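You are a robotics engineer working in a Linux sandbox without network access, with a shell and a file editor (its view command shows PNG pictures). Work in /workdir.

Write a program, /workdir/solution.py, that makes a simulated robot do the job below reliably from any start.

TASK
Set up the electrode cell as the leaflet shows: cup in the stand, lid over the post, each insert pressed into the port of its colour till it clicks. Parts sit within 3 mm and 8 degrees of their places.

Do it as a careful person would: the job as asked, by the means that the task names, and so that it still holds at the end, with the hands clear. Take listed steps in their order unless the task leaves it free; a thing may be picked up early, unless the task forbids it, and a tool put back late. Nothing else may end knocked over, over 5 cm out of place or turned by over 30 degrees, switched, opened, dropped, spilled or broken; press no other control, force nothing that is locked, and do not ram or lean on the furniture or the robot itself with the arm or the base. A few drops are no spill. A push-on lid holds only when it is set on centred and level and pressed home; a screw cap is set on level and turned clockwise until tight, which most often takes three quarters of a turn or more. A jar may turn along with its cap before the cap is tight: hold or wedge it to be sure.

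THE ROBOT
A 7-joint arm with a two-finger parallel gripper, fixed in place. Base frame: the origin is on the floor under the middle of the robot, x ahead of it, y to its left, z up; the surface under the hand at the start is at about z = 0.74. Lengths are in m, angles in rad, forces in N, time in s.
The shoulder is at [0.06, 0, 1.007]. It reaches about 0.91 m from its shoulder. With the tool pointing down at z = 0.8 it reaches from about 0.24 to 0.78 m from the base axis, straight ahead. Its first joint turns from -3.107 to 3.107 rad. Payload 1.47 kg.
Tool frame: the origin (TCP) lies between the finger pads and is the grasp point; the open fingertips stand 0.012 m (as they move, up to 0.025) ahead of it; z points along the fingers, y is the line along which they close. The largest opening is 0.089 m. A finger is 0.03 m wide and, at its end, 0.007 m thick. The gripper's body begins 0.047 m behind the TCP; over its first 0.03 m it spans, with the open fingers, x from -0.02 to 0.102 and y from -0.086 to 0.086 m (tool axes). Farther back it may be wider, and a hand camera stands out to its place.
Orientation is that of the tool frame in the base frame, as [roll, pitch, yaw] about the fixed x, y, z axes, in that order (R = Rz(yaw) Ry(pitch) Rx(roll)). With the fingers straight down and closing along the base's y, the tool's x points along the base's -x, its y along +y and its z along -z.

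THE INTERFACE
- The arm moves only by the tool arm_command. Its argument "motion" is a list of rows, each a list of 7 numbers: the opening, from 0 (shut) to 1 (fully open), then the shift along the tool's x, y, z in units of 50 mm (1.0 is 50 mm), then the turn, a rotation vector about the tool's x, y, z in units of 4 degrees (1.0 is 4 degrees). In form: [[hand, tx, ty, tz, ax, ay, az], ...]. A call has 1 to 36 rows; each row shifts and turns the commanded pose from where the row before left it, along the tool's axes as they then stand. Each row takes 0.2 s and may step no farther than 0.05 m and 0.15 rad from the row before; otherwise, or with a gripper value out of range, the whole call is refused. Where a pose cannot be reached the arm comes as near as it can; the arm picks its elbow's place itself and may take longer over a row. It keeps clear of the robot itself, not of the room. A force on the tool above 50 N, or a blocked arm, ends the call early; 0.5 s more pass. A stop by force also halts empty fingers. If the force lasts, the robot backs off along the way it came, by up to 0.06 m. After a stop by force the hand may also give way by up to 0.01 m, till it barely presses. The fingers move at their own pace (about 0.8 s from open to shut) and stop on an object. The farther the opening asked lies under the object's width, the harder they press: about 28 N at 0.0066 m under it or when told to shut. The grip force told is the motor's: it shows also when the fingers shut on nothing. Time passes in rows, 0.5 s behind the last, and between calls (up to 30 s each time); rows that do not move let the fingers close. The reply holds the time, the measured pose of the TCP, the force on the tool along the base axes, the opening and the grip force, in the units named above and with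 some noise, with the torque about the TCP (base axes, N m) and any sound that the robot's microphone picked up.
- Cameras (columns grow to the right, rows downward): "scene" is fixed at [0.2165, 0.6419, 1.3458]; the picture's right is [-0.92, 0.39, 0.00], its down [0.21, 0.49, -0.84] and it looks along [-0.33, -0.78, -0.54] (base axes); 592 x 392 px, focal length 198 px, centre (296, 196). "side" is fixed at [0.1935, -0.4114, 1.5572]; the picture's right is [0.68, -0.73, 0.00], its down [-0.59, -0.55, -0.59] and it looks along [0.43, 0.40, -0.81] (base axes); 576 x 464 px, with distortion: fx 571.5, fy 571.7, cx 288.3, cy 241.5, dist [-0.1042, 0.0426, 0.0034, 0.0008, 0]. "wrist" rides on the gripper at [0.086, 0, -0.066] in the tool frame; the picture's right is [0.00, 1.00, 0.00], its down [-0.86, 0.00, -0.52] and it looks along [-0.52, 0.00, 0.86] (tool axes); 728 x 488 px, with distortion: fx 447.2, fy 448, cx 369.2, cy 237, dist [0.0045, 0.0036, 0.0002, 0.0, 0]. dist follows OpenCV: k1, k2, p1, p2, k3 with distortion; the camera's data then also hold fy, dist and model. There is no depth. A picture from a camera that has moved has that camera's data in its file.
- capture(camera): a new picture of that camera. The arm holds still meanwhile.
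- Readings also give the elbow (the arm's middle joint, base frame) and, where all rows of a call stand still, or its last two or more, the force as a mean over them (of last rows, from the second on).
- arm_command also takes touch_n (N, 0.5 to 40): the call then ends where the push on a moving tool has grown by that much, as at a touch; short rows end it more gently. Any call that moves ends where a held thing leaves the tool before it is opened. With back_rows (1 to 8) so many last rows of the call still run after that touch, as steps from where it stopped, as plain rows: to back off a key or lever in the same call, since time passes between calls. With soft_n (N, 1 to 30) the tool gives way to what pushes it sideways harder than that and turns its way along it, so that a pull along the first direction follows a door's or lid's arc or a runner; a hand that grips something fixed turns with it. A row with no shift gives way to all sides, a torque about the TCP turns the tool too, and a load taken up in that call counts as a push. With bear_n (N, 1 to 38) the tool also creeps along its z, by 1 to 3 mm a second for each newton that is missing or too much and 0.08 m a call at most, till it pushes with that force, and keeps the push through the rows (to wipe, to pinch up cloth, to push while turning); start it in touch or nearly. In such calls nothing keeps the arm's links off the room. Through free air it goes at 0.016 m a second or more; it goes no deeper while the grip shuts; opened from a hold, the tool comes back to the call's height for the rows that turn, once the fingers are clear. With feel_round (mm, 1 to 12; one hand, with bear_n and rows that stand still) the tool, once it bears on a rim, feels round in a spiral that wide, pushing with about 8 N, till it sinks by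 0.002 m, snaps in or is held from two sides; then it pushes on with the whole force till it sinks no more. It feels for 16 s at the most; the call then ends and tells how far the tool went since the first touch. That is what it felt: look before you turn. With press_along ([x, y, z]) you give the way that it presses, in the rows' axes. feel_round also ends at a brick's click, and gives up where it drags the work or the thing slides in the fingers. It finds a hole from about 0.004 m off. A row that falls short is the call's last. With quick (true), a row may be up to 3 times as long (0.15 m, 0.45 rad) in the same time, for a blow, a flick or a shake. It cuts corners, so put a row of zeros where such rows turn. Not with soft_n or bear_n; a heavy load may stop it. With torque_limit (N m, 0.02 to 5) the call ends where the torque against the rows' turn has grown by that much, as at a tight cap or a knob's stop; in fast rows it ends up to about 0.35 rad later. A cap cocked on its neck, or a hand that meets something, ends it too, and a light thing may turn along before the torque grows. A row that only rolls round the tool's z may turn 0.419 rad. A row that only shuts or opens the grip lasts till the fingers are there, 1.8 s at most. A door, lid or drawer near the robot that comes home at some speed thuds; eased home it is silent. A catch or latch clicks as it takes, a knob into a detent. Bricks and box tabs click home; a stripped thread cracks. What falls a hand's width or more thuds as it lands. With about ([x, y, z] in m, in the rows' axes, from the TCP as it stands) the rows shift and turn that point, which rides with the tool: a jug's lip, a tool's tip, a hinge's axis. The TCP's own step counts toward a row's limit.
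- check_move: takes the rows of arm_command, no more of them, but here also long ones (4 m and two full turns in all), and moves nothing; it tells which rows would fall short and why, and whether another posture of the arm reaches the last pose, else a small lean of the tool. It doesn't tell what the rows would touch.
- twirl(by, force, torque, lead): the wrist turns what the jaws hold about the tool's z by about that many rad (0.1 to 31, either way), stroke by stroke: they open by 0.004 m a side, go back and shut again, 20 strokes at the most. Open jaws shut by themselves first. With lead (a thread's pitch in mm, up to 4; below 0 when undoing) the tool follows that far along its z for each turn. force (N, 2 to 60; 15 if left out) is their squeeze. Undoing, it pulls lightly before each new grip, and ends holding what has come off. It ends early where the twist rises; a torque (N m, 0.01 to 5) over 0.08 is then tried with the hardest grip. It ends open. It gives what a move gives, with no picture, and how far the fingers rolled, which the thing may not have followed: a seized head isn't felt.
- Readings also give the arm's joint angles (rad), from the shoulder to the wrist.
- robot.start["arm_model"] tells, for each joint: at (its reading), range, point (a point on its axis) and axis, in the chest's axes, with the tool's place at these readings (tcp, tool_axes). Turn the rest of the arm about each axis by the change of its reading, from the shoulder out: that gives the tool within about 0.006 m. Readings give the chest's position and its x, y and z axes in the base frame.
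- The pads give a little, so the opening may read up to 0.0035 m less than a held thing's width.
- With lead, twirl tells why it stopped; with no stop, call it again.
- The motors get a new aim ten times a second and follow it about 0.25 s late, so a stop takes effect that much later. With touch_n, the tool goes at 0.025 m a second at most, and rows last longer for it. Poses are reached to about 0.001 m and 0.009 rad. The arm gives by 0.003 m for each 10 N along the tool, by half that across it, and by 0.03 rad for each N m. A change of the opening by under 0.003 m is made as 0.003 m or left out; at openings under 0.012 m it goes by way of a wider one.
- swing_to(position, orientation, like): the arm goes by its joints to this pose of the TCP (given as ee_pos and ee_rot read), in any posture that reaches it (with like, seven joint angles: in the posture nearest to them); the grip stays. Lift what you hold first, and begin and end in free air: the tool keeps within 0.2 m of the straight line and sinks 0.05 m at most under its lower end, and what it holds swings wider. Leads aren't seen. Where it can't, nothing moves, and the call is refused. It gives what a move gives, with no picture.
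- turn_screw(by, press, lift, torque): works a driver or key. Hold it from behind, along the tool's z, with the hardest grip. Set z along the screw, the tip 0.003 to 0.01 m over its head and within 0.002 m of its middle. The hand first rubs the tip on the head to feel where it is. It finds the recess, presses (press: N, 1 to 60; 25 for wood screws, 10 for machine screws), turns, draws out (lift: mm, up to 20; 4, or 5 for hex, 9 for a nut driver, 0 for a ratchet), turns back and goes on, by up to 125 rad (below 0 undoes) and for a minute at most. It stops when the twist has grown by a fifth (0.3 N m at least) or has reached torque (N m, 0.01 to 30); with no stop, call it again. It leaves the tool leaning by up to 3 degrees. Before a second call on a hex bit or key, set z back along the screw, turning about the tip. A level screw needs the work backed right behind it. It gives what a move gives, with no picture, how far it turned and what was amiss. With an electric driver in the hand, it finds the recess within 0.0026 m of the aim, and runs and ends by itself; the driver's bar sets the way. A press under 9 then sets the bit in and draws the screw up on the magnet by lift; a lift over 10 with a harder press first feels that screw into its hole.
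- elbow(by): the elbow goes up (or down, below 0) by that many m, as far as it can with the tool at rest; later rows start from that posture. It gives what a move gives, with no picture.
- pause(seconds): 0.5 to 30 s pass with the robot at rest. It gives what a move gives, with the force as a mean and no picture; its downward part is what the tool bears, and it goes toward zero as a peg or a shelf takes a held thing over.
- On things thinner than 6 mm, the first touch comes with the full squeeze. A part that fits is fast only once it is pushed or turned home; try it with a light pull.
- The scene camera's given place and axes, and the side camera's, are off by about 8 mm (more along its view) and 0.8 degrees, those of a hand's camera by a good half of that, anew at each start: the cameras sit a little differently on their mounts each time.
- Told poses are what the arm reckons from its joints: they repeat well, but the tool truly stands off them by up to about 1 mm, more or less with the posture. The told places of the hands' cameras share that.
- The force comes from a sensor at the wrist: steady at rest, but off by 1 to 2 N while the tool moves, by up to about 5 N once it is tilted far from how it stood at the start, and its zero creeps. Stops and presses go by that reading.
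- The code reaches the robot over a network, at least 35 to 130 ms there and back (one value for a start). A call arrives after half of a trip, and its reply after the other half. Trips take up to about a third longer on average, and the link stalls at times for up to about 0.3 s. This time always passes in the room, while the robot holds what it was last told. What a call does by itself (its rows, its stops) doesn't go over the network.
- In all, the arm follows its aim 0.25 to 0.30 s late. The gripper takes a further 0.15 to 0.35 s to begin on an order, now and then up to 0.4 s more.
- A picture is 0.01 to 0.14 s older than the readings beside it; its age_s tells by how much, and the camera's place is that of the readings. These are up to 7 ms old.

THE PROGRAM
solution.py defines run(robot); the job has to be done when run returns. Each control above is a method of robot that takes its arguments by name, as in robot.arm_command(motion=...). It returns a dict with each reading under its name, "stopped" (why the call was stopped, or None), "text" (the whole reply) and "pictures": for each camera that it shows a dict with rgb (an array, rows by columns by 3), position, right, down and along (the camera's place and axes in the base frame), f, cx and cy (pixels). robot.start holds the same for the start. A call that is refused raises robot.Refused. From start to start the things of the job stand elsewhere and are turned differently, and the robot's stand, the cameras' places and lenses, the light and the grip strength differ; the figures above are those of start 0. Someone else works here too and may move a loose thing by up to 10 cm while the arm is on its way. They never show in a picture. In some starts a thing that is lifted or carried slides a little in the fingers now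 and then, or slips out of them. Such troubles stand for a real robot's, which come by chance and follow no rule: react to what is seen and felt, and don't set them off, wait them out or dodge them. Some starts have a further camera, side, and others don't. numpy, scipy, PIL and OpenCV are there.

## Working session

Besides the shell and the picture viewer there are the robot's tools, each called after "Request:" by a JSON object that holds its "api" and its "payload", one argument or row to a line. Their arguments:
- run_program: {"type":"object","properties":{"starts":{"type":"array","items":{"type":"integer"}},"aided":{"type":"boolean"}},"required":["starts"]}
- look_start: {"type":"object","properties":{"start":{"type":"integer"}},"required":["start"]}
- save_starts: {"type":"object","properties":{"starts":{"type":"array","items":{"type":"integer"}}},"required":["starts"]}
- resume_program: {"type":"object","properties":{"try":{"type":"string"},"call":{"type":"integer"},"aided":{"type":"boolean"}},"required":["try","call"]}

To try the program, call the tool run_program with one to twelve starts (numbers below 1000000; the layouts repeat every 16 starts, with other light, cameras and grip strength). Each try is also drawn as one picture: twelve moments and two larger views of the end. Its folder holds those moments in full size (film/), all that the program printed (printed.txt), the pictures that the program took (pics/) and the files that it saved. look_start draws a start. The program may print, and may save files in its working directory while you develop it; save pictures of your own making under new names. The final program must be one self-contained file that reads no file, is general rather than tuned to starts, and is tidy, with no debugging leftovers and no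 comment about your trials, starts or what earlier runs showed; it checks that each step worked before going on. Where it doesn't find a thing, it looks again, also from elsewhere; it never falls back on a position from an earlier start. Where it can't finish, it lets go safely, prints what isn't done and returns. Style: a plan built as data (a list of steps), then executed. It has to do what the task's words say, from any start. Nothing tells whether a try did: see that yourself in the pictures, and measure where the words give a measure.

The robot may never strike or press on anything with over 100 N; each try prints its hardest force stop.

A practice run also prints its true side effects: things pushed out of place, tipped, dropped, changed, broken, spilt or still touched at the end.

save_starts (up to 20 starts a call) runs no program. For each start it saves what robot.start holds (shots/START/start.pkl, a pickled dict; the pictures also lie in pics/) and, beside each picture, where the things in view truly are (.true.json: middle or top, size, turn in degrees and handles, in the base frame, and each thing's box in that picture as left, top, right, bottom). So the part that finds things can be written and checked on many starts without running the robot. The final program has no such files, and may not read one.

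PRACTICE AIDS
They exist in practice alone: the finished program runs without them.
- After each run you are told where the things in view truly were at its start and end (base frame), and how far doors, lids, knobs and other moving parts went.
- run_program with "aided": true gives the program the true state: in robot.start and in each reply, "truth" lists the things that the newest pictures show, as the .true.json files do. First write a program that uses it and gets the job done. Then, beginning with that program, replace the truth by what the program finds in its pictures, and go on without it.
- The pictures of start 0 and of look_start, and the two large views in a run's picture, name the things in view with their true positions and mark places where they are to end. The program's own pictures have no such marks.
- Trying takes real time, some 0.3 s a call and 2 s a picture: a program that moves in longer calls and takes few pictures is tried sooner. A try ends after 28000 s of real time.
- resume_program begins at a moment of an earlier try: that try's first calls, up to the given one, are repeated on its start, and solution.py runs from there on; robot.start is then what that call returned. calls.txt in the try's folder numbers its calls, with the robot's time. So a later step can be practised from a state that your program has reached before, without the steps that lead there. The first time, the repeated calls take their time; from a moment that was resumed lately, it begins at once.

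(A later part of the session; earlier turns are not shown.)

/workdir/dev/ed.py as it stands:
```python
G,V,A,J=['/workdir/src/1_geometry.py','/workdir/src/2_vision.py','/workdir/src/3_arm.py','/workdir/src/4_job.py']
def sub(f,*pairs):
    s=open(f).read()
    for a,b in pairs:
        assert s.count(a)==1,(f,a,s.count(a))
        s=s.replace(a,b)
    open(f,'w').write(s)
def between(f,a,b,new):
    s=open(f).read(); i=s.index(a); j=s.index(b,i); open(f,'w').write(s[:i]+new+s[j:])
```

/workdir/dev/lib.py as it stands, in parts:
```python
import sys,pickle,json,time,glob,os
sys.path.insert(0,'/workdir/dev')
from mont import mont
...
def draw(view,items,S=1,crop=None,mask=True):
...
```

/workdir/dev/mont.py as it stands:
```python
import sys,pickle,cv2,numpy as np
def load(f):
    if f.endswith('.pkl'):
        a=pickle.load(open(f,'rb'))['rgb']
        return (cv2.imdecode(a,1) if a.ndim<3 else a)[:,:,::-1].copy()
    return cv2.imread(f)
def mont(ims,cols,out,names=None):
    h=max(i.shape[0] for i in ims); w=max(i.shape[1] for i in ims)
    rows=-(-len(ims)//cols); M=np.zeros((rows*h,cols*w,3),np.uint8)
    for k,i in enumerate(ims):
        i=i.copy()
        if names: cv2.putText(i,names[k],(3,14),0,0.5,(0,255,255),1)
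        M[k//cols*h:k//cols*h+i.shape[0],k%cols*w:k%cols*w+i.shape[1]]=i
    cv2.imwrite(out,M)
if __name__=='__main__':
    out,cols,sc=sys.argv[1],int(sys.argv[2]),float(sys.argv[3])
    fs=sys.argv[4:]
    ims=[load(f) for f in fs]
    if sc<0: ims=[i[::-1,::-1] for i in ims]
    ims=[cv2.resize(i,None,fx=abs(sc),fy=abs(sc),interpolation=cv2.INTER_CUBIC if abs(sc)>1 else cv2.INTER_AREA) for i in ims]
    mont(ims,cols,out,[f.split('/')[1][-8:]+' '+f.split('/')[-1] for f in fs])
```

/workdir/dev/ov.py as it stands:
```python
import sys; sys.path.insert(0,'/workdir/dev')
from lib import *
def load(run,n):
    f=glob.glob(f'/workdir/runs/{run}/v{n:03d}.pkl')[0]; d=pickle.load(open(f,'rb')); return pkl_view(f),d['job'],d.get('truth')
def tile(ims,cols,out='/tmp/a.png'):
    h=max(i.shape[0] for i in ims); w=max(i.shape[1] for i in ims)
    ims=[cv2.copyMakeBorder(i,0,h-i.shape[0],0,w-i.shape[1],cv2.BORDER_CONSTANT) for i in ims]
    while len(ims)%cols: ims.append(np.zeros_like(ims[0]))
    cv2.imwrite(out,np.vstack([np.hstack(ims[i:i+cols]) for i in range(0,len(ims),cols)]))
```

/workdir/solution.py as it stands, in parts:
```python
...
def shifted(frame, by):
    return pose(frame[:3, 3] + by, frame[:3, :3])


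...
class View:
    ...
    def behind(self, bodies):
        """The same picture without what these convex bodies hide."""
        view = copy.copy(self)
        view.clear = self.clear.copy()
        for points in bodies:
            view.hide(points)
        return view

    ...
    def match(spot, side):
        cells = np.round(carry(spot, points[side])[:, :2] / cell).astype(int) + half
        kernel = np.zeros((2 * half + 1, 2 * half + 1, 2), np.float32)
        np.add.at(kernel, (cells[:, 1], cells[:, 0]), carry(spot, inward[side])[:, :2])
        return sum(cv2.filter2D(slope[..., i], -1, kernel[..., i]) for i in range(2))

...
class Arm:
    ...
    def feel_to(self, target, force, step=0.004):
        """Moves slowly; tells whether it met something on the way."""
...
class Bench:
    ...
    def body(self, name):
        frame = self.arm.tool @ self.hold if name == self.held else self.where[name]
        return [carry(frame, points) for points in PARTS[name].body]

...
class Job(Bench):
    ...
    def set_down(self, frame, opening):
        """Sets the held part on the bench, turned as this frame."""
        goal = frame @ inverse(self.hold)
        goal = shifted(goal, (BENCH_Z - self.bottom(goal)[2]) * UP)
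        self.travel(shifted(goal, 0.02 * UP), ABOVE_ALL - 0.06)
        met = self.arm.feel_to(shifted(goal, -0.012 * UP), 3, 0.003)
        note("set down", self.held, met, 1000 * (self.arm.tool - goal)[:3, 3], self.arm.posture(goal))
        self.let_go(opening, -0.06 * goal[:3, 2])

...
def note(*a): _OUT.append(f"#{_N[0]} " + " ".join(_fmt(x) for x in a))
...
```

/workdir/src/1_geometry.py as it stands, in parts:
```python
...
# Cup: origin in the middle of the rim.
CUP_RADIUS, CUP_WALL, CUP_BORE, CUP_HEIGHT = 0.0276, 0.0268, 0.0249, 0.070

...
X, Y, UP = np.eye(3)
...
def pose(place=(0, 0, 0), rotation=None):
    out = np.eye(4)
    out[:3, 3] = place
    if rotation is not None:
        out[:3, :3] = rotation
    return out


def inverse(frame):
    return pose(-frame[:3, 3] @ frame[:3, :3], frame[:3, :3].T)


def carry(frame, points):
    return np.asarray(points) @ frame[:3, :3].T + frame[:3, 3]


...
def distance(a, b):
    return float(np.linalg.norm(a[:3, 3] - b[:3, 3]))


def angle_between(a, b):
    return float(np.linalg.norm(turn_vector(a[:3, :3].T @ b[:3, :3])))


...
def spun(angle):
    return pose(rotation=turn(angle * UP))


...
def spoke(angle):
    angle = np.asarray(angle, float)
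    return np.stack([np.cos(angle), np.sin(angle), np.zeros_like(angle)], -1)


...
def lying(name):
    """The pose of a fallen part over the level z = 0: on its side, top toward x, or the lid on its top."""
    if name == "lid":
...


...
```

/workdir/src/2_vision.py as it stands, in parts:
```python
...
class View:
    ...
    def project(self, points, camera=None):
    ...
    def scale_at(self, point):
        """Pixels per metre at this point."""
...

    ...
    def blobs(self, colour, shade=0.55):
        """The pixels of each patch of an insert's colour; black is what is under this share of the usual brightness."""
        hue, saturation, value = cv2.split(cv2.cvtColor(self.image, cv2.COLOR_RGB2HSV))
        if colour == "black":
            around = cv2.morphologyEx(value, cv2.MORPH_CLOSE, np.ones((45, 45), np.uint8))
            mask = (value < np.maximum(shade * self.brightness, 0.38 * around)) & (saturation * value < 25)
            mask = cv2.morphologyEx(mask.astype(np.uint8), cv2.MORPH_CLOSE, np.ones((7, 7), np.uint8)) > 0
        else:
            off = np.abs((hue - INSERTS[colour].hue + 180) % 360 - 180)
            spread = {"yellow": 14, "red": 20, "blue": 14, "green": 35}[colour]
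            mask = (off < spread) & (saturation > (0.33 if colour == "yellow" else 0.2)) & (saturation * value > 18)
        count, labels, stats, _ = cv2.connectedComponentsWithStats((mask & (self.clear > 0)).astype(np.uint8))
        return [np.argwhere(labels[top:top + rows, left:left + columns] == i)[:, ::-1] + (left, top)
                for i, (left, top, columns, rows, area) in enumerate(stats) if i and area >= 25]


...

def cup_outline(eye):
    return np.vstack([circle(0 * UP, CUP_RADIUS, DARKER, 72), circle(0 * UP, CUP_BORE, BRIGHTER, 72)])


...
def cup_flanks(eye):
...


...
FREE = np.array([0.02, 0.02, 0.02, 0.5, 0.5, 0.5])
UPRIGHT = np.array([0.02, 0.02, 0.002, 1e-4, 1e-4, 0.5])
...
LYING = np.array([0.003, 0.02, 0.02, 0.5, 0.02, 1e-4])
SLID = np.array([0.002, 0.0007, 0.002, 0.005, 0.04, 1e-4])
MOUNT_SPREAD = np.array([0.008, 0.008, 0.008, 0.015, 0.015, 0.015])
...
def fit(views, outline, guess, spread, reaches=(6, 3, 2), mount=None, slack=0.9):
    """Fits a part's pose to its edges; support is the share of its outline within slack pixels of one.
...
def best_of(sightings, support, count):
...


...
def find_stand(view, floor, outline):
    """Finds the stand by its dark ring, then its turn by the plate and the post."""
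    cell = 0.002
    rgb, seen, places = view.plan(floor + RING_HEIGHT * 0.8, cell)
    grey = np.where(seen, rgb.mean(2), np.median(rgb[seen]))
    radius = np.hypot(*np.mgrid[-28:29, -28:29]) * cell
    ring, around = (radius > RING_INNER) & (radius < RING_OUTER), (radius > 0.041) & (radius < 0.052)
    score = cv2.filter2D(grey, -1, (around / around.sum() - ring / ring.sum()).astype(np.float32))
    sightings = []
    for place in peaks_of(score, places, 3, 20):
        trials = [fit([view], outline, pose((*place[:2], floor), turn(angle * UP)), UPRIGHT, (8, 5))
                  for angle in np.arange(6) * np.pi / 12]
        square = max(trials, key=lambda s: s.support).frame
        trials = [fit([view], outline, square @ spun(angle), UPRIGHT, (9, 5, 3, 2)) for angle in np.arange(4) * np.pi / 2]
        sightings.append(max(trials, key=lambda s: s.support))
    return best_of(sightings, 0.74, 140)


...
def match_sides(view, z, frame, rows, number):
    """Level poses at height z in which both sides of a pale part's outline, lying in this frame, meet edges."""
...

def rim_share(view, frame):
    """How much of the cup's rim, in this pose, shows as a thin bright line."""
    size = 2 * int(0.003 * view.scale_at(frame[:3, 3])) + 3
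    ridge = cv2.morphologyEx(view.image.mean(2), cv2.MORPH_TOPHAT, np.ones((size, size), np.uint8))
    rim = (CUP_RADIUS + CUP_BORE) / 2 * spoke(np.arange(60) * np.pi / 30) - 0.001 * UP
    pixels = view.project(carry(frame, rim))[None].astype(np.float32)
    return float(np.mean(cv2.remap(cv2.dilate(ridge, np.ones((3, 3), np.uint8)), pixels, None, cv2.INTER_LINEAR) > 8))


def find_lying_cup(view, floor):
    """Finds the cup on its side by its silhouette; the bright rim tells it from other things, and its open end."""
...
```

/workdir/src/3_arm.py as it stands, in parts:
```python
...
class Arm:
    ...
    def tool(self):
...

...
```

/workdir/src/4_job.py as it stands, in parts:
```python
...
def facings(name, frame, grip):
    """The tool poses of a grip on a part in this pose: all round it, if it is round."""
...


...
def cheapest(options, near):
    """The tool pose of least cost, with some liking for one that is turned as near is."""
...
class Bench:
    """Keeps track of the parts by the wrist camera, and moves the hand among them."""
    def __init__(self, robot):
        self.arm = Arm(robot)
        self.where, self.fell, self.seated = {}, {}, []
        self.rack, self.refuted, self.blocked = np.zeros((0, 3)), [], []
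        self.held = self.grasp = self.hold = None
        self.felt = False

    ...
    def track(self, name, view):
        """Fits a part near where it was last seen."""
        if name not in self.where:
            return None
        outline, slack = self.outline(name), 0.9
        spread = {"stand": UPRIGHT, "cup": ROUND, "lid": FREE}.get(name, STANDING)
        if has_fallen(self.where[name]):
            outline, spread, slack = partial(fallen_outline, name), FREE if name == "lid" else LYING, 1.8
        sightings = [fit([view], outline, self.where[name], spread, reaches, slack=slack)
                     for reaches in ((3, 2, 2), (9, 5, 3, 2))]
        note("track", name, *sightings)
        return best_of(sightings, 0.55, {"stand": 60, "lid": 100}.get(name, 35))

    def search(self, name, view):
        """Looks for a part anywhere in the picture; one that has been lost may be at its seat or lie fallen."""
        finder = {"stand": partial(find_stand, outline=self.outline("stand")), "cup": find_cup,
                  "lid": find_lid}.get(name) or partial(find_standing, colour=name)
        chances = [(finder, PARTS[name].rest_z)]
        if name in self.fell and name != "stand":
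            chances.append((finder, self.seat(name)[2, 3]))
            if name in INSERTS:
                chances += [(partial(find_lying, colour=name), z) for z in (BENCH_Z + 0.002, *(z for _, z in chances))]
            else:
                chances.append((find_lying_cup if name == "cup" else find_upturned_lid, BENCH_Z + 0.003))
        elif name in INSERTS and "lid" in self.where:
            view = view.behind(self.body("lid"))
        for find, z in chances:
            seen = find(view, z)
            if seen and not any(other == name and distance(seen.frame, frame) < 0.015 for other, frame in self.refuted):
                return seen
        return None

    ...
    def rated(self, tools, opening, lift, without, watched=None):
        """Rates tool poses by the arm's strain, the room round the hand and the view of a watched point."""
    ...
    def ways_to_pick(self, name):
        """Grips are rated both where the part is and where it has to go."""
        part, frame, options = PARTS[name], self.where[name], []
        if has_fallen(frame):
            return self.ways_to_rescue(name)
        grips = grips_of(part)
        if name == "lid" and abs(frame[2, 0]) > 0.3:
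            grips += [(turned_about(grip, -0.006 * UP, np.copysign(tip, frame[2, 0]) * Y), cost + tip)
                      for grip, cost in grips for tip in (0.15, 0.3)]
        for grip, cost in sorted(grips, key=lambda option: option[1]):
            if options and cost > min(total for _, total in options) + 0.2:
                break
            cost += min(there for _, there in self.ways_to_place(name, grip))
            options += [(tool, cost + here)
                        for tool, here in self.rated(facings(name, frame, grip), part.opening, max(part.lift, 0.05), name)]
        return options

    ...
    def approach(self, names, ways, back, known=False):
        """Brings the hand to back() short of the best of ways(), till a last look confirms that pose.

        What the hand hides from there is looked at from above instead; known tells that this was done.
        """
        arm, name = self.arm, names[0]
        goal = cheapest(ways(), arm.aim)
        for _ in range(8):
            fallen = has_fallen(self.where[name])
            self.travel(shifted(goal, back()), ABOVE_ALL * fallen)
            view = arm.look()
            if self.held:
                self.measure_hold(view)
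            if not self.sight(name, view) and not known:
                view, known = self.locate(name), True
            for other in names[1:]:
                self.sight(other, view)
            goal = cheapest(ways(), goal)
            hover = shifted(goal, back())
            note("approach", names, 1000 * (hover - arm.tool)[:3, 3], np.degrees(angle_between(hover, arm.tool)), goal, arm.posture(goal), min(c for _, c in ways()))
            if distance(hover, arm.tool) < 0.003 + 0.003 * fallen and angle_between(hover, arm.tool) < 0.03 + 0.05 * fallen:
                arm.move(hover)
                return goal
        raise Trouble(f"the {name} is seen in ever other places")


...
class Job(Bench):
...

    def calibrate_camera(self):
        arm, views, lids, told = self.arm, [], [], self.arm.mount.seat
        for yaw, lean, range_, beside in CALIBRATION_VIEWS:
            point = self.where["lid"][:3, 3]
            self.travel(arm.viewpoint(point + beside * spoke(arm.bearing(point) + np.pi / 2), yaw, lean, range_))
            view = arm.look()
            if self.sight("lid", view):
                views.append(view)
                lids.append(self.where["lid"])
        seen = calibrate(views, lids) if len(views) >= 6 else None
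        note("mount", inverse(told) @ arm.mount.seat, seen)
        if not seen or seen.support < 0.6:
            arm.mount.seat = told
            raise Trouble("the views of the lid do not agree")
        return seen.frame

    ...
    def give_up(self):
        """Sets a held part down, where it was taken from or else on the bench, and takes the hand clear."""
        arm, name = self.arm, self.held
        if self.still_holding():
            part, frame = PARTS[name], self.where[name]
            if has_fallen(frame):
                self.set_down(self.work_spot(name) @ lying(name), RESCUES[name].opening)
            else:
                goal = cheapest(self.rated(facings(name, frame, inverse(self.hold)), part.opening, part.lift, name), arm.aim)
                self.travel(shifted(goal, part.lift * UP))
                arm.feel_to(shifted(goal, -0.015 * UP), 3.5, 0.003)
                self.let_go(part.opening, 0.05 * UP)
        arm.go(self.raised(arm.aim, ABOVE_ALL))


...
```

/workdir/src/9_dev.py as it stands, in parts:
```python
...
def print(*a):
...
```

View /tmp/a.png

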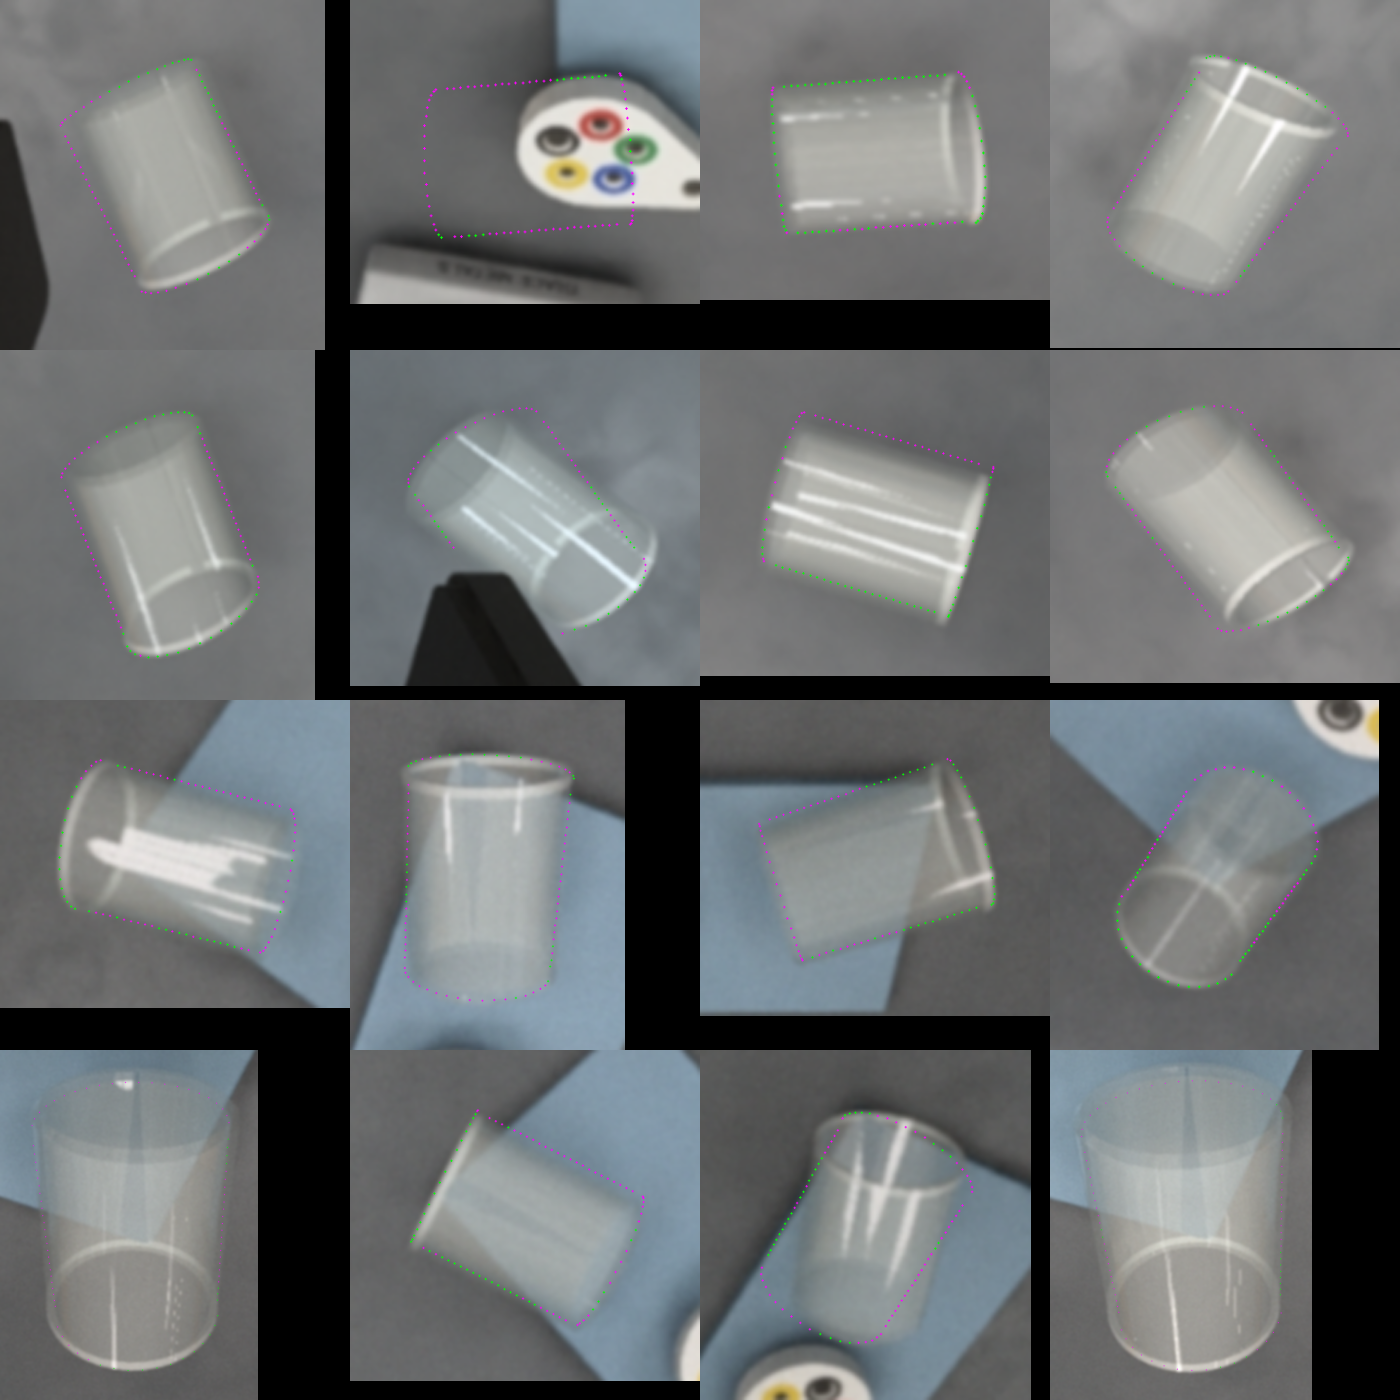

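```bash
cd /workdir; cat > /tmp/v5.py <<'E'
CUP_WALL=0.0259
RIM=np.array([0.002,0.02,0.02,0.5,0.02,1e-4])
def cands(view,floor):
    frame, out = pose(CUP_HEIGHT / 2 * X, lying("cup")[:3, :3]), []
    grey=view.image.mean(2)
    for spot in match_sides(view, floor + CUP_RADIUS, frame, cup_flanks(-X), 6):
        scale=view.scale_at(spot[:3,3])
        size=int(0.003*scale)*2+3
        ridge=cv2.dilate(cv2.morphologyEx(grey,cv2.MORPH_TOPHAT,np.ones((size,size),np.uint8)),np.ones((3,3),np.uint8))
        rim=(CUP_RADIUS+CUP_BORE)/2*spoke(np.arange(60)*np.pi/30)-.001*UP
        for along, end in itertools.product(np.arange(-2, 3) * 0.007, (0, np.pi)):
            guess = spot @ pose(along * X) @ spun(end) @ frame
            s=fit([view], cup_silhouette, guess, np.array([.0006,.02,.02,.5,.005,1e-4]), (8, 6), slack=0.002*scale)
            if s.count<70: continue
            px=view.project(carry(s.frame,rim))
            out.append((s,float(np.mean(cv2.remap(ridge,px[None].astype(np.float32),None,cv2.INTER_LINEAR)>8))))
    return out
E
cd dev; export OMP_NUM_THREADS=1; (python3 t_cup.py /tmp/v5.py 0 > /tmp/o0 &  python3 t_cup.py /tmp/v5.py 1 > /tmp/o1; wait); cat /tmp/o0 /tmp/o1
```

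```text
start80 050:57/92h-129 F32/85 | 053:56/72h-131 | 056: F48/100 | 059:80/62h-129 | 062:68/77h-133 | 065:64/82h-131 | 077: F74/87 | 080: F44/78 | 083:77/17h48 | 086:69/97h-131 | 089:65/82h-132
start88 051:47/75h144 | 054:58/100h146 | 057:98/92h147 | 060:53/70h147 F38/82 | 063:60/72h148 | 066:53/95h145 | 075: F60/73 | 078: F80/48 | 084:55/85h152 | 087:95/98h146 F25/100 | 090:67/83h149
start95 062:56/77h95 F66/67 | 065:52/90h94 | 068:51/78h96 | 071:68/77h95 F44/78 | 075c:50/52h96 | 079:64/100h94 F56/67 | 082:66/70h96 | 085c:62/62h96 | 102c:83/72h-63 | 106:61/100h-63 | 109:75/73h-63 | 112c:84/73h-63
start86 051:61/75h69 F50/77n | 054:MISS | 057:MISS | 060:MISS F62/100n | 063:44/50h15 F45/88n | 066:65/83h-104 F41/88n | 069:MISS F74/53 | 075: F53/73 | 078: F77/62 | 081:MISS | 084:MISS | 090: F39/77
start32 050:66/78h-28 | 053:72/80h-28 | 056:72/83h-28 | 059:73/68h-26 | 063c:80/88h-29 | 067:MISS F68/97
start38 050:59/58h87 | 053:65/57h86 F56/73 | 056:51/50h86 | 059:69/67h85 F66/78
start32 050:77/95h-3 | 053:82/90h-2 | 071:77/93h-2 | 074:89/97h-2 | 078:60/98h-2 F52/63
start82 051:60/93h63 F32/90 | 054:MISS | 057:41/78h75 | 061c:94/82h63 | 065:73/100h64 | 068:78/100h65 | 071:93/92h64 | 074c:91/87h63 | 090c:71/78h-42 | 094:75/100h-42 | 097:97/90h-40 | 100c:65/75h-42 | 112c:70/78h-43 | 116:77/100h-42 | 119:98/88h-40 | 122c:67/77h-43 | 134c:74/75h-42 | 138:66/100h-42 | 141:97/88h-40 | 145c:73/82h-42 | 157c:69/75h-42 | 161:61/100h-42 | 164:93/90h-41 | 168c:69/97h-42 | 188c:24/15h-115 | 205: F41/82
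start88 160:74/72h146 F41/85 | 164c:49/58h144 | 168:94/100h146 | 171:90/97h146 | 174c:61/58h145 | 188c:90/80h-45 F32/88 | 192c:86/60h-42 | 196:79/100h-43 | 199:100/95h-42 | 202c:67/78h-44 | 214c:68/65h-43 | 219:79/100h-43 | 222:99/87h-42 | 225c:65/85h-43
start79 073:90/90h-170 | 076:60/90h-170 F58/77 | 079:76/47h-169 | 082:78/87h-169 | 088: F74/52 | 094:71/90h-167 | 097:69/100h-171 | 103: F42/73
start81 055:36/32h117 F39/85 | 061:59/100h147 | 065c:38/28h143 | 069:36/37h118
start33 052:81/100h61 | 057c:99/95h64 | 074c:84/82h-89 | 078:81/100h-90 | 081c:72/90h-90 | 085:86/95h-90 | 088:74/92h-90 F36/87 | 091:87/97h-90 F36/80
start44 052:44/63h95 | 055:47/63h91 | 061:65/77h90 F69/63 | 064:MISS
```

```bash
cd /workdir; cat > /tmp/e.py <<'E'
import sys; sys.path.insert(0,'/workdir/dev')
from ed import *
sub(G,('0.0276, 0.0268, 0.0249','0.0276, 0.0262, 0.0249'))
sub(V,('SLID = np','ROLLED = np.array([0.0002, 0.02, 0.02, 0.5, 0.005, 1e-4])\nSLID = np'))
between(V,'def rim_share','def calibrate','''def glimpse_lying_cups(view, floor):
    """The poses in which the cup may lie on its side, rated by its silhouette and the bright line of its rim."""
    frame, glimpses = pose(CUP_HEIGHT / 2 * X, lying("cup")[:3, :3]), []
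    rim = (CUP_RADIUS + CUP_BORE) / 2 * spoke(np.arange(60) * np.pi / 30) - 0.001 * UP
    for spot in match_sides(view, floor + CUP_RADIUS, frame, cup_flanks(-X), 6):
        scale, trials = view.scale_at(spot[:3, 3]), []
        kernel = np.ones((2 * int(0.003 * scale) + 3,) * 2, np.uint8)
        ridge = cv2.dilate(cv2.morphologyEx(view.image.mean(2), cv2.MORPH_TOPHAT, kernel), None)
        for along, end in itertools.product(np.arange(-2, 3) * 0.007, (0, np.pi)):
            guess = spot @ pose(along * X) @ spun(end) @ frame
            seen = fit([view], cup_silhouette, guess, ROLLED, (8, 6), slack=0.002 * scale)
            pixels = view.project(carry(seen.frame, rim[None])).astype(np.float32)
            lit = np.mean(cv2.remap(ridge, pixels, None, cv2.INTER_LINEAR) > 8)
            trials.append(seen._replace(support=(seen.support + lit) / 2))
        glimpses.append(best_of(trials, 0.62, 70))
    return list(filter(None, glimpses))


''')
sub(J,('self.rack, self.refuted, self.blocked = np.zeros((0, 3)), [], []','self.rack, self.refuted, self.blocked, self.glimpses = np.zeros((0, 3)), [], [], []'),
('''            outline, spread, slack = partial(fallen_outline, name), FREE if name == "lid" else LYING, 1.8
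''','''            outline, spread, slack = partial(fallen_outline, name), {"cup": ROLLED, "lid": FREE}.get(name, LYING), 1.8
'''),
('chances.append((find_lying_cup if','chances.append((self.find_lying_cup if'),
('''    def search(self, name, view):''','''    def find_lying_cup(self, view, floor):
        """Glass is easily mistaken: the cup on its side counts once it shows in the same pose from two places."""
        glimpses = glimpse_lying_cups(view, floor)
        agreed = [seen for seen in glimpses for camera, frame in self.glimpses
                  if distance(camera, view.camera) > 0.05 and distance(frame, seen.frame) < 0.008
                  and angle_between(frame, seen.frame) < 0.2]
        self.glimpses += [(view.camera, seen.frame) for seen in glimpses]
        return best_of(agreed, 0, 0)

    def search(self, name, view):'''))
E
python3 /tmp/e.py
cat > dev/t_cup2.py <<'E'
from ov import *
import lib
RUNS=[('016_start80',47,16),('016_start82',48,30),('016_start88',48,14),('016_start88',160,14),('016_start95',59,14),('015_start79',68,14),('016_start86',48,28),('016_start81',52,6),('012_start32',47,6),('012_start33',50,8),('012_start38',48,4),('012_start44',50,5),('011_start32',48,8),('016_start82',195,28)]
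class B: pass
for run,n0,k in RUNS[int(sys.argv[1])::2]:
    fs=[f for f in sorted(glob.glob(f'/workdir/runs/{run}/v*.pkl')) if int(f[-7:-4])>=n0][:k]
    out=[]; b=B(); b.glimpses=[]
    for f in fs:
        v,job,truth=load(run,int(f[-7:-4]))
        if job['held']: continue
        t=[x for x in truth if 'cup' in x['name']]
        t0=time.time(); s=lib.Bench.find_lying_cup(b,v,.743); dt=time.time()-t0
        if s:
            c=np.array(t[0]['centre']) if t else np.zeros(3)
            d=1000*(carry(s.frame,-.035*UP)-c); a=s.frame[:3,2]
            out.append(f"{f[-7:-4]}{'c' if v.tool[2,3]<.9 else ''}:{s.support*100:.0f} a{d@a:.0f} s{d@np.cross(UP,a):.0f} z{d[2]:.0f} h{np.degrees(np.arctan2(a[1],a[0])):.0f}")
        else: out.append('-')
    print(run[-7:],f'{dt:.1f}s',' | '.join(out))
E
cd dev; export OMP_NUM_THREADS=1; (python3 t_cup2.py 0 > /tmp/o0 &  python3 t_cup2.py 1 > /tmp/o1; wait); cat /tmp/o0 /tmp/o1
```

```text
start80 1.0s - | - | 056:74 a-244 s19 z3 h142 | 059:70 a1 s6 z2 h-129 | 062:70 a4 s0 z2 h-134 | 065:65 a-0 s1 z2 h-130 | - | - | - | - | - | - | 086:88 a2 s3 z2 h-132 | 089:73 a3 s2 z3 h-133 | - | -
start88 1.0s - | - | 057:95 a2 s1 z3 h147 | - | - | 066:68 a1 s-0 z3 h143 | - | - | - | - | - | 084:70 a2 s-1 z3 h151 | 087:98 a2 s1 z3 h146 | 090:73 a1 s0 z3 h150
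start95 0.8s - | 065:72 a-1 s-1 z-4 h92 | 068:67 a2 s-3 z-4 h96 | 071:75 a4 s-0 z-4 h95 | - | 079:80 a0 s-2 z-4 h93 | 082:66 a-2 s-2 z-4 h95 | - | - | 106:76 a1 s1 z3 h-63 | 109:72 a-1 s2 z3 h-64 | 112c:76 a3 s0 z3 h-63 | - | -
start86 0.9s - | - | - | - | - | - | - | - | - | - | - | - | - | - | - | - | - | - | - | - | - | - | - | - | - | - | - | -
start32 0.9s - | - | - | 059:78 a-1 s3 z4 h-27 | 063c:82 a1 s1 z3 h-28 | -
start38 1.0s - | - | - | -
start32 1.0s - | - | - | - | - | - | 078:79 a1 s2 z3 h-0
start82 1.4s - | - | - | 061c:98 a1 s1 z2 h64 | 065:86 a2 s1 z3 h64 | 068:93 a1 s2 z3 h65 | 071:92 a-1 s3 z3 h64 | 074c:98 a1 s1 z2 h64 | - | 094:89 a1 s0 z2 h-42 | 097:94 a-2 s0 z3 h-41 | 100c:77 a2 s-0 z2 h-42 | 112c:80 a2 s-0 z2 h-42 | 116:86 a2 s-1 z2 h-42 | 119:94 a-2 s1 z3 h-40 | 122c:78 a2 s-0 z2 h-42 | 134c:78 a2 s-0 z2 h-42 | 138:82 a1 s2 z2 h-42 | 141:94 a-2 s1 z3 h-40 | 145c:81 a1 s-0 z2 h-42 | 157c:81 a2 s0 z3 h-42 | 161:83 a1 s-1 z3 h-42 | 164:92 a-2 s1 z4 h-41 | 168c:83 a3 s0 z3 h-43 | - | - | - | - | -
start88 0.8s - | - | 168:98 a2 s1 z3 h146 | 171:97 a3 s-2 z3 h146 | - | - | 192c:73 a3 s0 z3 h-42 | 196:90 a1 s-1 z2 h-43 | 199:98 a-1 s1 z3 h-42 | 202c:79 a1 s-0 z2 h-43 | - | 219:91 a2 s-1 z3 h-43 | 222:93 a-0 s1 z3 h-43 | 225c:80 a2 s-0 z2 h-43
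start79 1.1s - | - | - | - | 082:84 a1 s4 z2 h-169 | - | - | - | 094:79 a1 s-1 z3 h-167 | 097:84 a2 s1 z3 h-169 | - | - | - | -
start81 1.4s - | - | - | - | - | -
start33 1.1s - | 057c:96 a2 s-1 z3 h64 | - | 078:90 a1 s2 z4 h-90 | 081c:82 a2 s1 z4 h-90 | 085:86 a0 s2 z3 h-90 | 088:83 a0 s-1 z3 h-89 | 091:94 a1 s-1 z4 h-90
start44 0.9s - | - | - | - | -
start82 0.8s - | - | - | - | - | - | - | - | - | - | - | - | - | - | - | - | - | - | - | - | - | - | - | - | - | - | - | -
```

```bash
cd /workdir; cat > dev/s_.py <<'E'
from ov import *
import lib
ims=[]
for run,n in [('016_start80',50),('016_start80',53),('016_start80',56),('016_start80',77)]:
    v,job,truth=load(run,n); G=glimpse_lying_cups(v,.743); print(n,[(np.round(s.frame[:3,3],3),round(s.support,2)) for s in G])
    ims.append(draw(v,[(cup_silhouette,s.frame) for s in G],1,mask=False))
tile(ims,2)
E
cd dev; python3 s_.py
```

```text
50 [(array([0.399, 0.255, 0.771]), np.float64(0.72)), (array([0.574, 0.144, 0.771]), np.float64(0.69)), (array([0.401, 0.255, 0.771]), np.float64(0.63))]
53 []
56 [(array([0.576, 0.14 , 0.771]), np.float64(0.74))]
77 [(array([0.737, 0.14 , 0.771]), np.float64(0.71)), (array([0.737, 0.136, 0.771]), np.float64(0.67)), (array([ 0.738, -0.077,  0.771]), np.float64(0.79)), (array([ 0.738, -0.09 ,  0.771]), np.float64(0.66))]
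```

View /tmp/a.png

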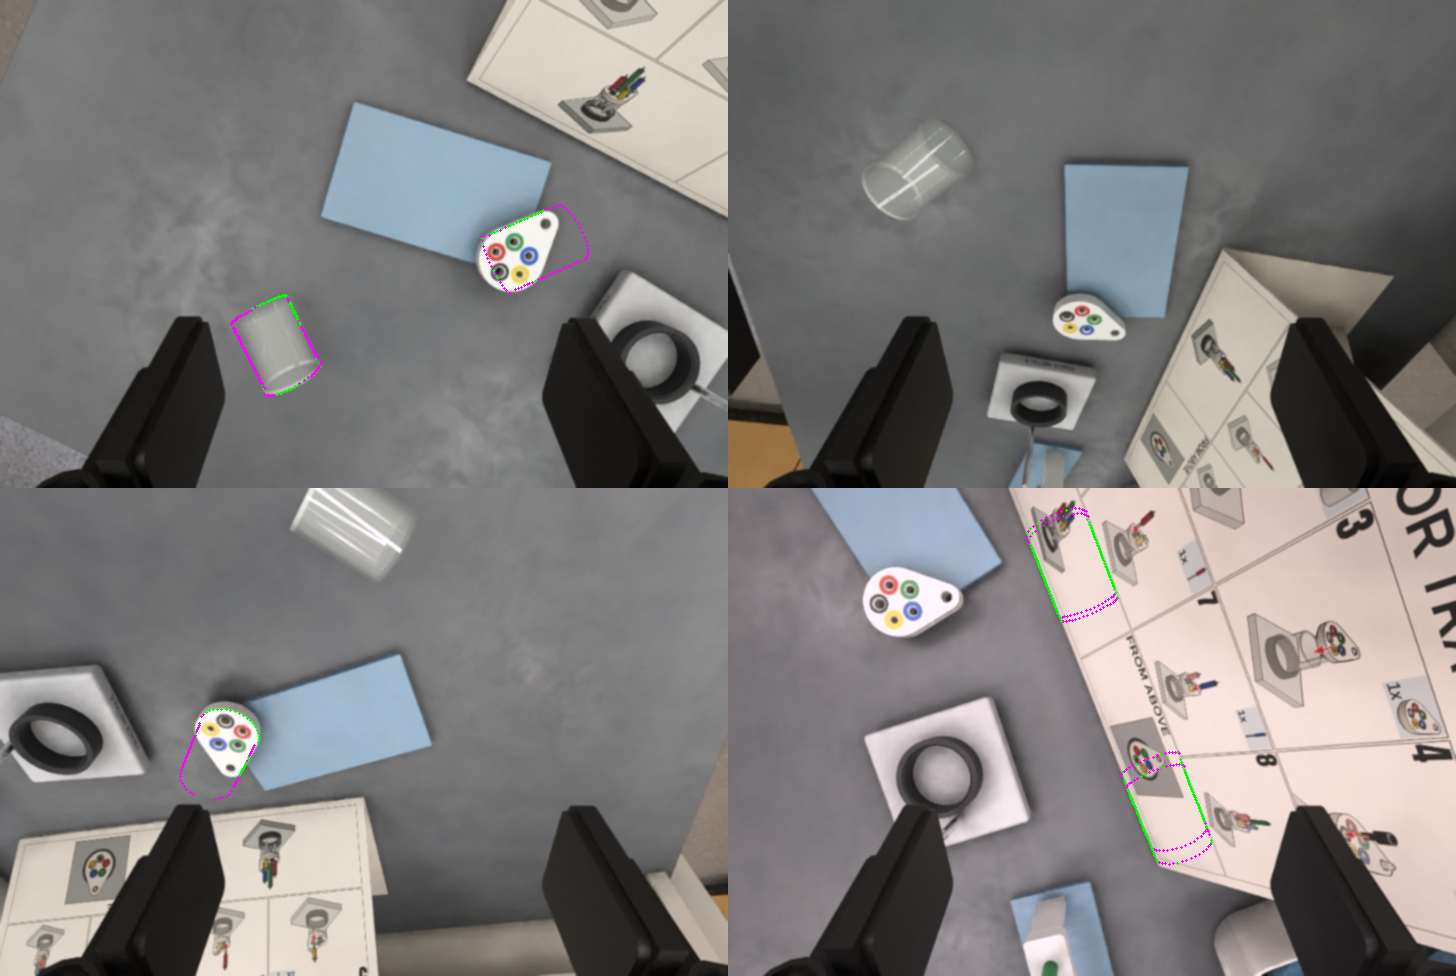

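```bash
cd /workdir; cat > /tmp/e.py <<'E'
import sys; sys.path.insert(0,'/workdir/dev')
from ed import *
sub(J,('glimpses = glimpse_lying_cups(view, floor)','glimpses = glimpse_lying_cups(view.behind(self.body("lid")), floor)'),
('''        met = self.arm.feel_to(shifted(goal, -0.012 * UP), 3, 0.003)
        note("set down", self.held, met, 1000''','''        self.arm.feel_to(shifted(goal, -0.012 * UP), 3, 0.003)
        note("set down", self.held, 1000'''))
E
python3 /tmp/e.py
cat > dev/clean.py <<'E'
import glob,re,ast,builtins
src=''.join(open(f).read() for f in sorted(glob.glob('/workdir/src/[1-8]_*.py')))
out=''.join(l for l in src.splitlines(True) if not re.match(r'\s*note\(',l))
open('/workdir/solution.py','w').write(out)
tree=ast.parse(out)
for i,l in enumerate(out.splitlines(),1):
    if len(l)>120: print('long',i,len(l),l.strip()[:70])
names=[n.id for n in ast.walk(tree) if isinstance(n,ast.Name) and isinstance(n.ctx,ast.Load)]+[n.attr for n in ast.walk(tree) if isinstance(n,ast.Attribute) and isinstance(n.ctx,ast.Load)]
defs=set()
for n in ast.walk(tree):
    if isinstance(n,(ast.FunctionDef,ast.ClassDef)): defs.add(n.name)
    elif isinstance(n,ast.Name) and isinstance(n.ctx,ast.Store): defs.add(n.id)
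    elif isinstance(n,ast.Attribute) and isinstance(n.ctx,ast.Store): defs.add(n.attr)
    elif isinstance(n,ast.alias): defs.add(n.asname or n.name)
print('unused',sorted(d for d in defs if d not in names and not d.startswith('_')))
for f in ast.walk(tree):
    if isinstance(f,ast.FunctionDef):
        st={n.id for n in ast.walk(f) if isinstance(n,ast.Name) and isinstance(n.ctx,ast.Store)}|{a.arg for a in f.args.args}
        ld={n.id for n in ast.walk(f) if isinstance(n,ast.Name) and isinstance(n.ctx,ast.Load)}
        if st-ld-{'_','self'}: print('unused local',f.name,st-ld)
alld=defs|{a.arg for n in ast.walk(tree) if isinstance(n,ast.arguments) for a in n.args+([n.vararg] if n.vararg else [])+([n.kwarg] if n.kwarg else [])}|{n.name for n in ast.walk(tree) if isinstance(n,ast.ExceptHandler)}
print('undefined',sorted({n.id for n in ast.walk(tree) if isinstance(n,ast.Name)}-alld-set(dir(builtins))))
print(len(out.splitlines()),'lines')
E
python3 dev/clean.py
```

```text
long 564 122 trials = [fit([view], outline, square @ spun(angle), UPRIGHT, (9, 5, 3
long 1224 123 for tool, here in self.rated(facings(name, frame, grip), part.opening,
long 1270 124 if distance(hover, arm.tool) < 0.003 + 0.003 * fallen and angle_betwee
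long 1519 125 goal = cheapest(self.rated(facings(name, frame, inverse(self.hold)), p
unused ['run']
unused local cup_outline {'eye'}
unused local blobs {'count', '_'}
undefined []
1553 lines
```

```bash
cd /workdir; cat > /tmp/e.py <<'E'
import sys; sys.path.insert(0,'/workdir/dev')
from ed import *
sub(V,('''        trials = [fit([view], outline, square @ spun(angle), UPRIGHT, (9, 5, 3, 2)) for angle in np.arange(4) * np.pi / 2]
''','''        trials = [fit([view], outline, square @ spun(angle), UPRIGHT, (9, 5, 3, 2))
                  for angle in np.arange(4) * np.pi / 2]
'''),('count, labels, stats, _ =','_, labels, stats, _ ='),
('def cup_outline(eye):','def cup_outline(_eye):'))
sub(J,('''            options += [(tool, cost + here)
                        for tool, here in self.rated(facings(name, frame, grip), part.opening, max(part.lift, 0.05), name)]
''','''            rated = self.rated(facings(name, frame, grip), part.opening, max(part.lift, 0.05), name)
            options += [(tool, cost + here) for tool, here in rated]
'''),
('''            if distance(hover, arm.tool) < 0.003 + 0.003 * fallen and angle_between(hover, arm.tool) < 0.03 + 0.05 * fallen:
''','''            near, aligned = (0.006, 0.08) if fallen else (0.003, 0.03)
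            if distance(hover, arm.tool) < near and angle_between(hover, arm.tool) < aligned:
'''),
('''                goal = cheapest(self.rated(facings(name, frame, inverse(self.hold)), part.opening, part.lift, name), arm.aim)
''','''                tools = facings(name, frame, inverse(self.hold))
                goal = cheapest(self.rated(tools, part.opening, part.lift, name), arm.aim)
'''))
E
python3 /tmp/e.py; python3 dev/clean.py; cp -r src old/src_ctx_a
```

```text
unused ['run']
unused local cup_outline {'_eye'}
undefined []
1556 lines
```

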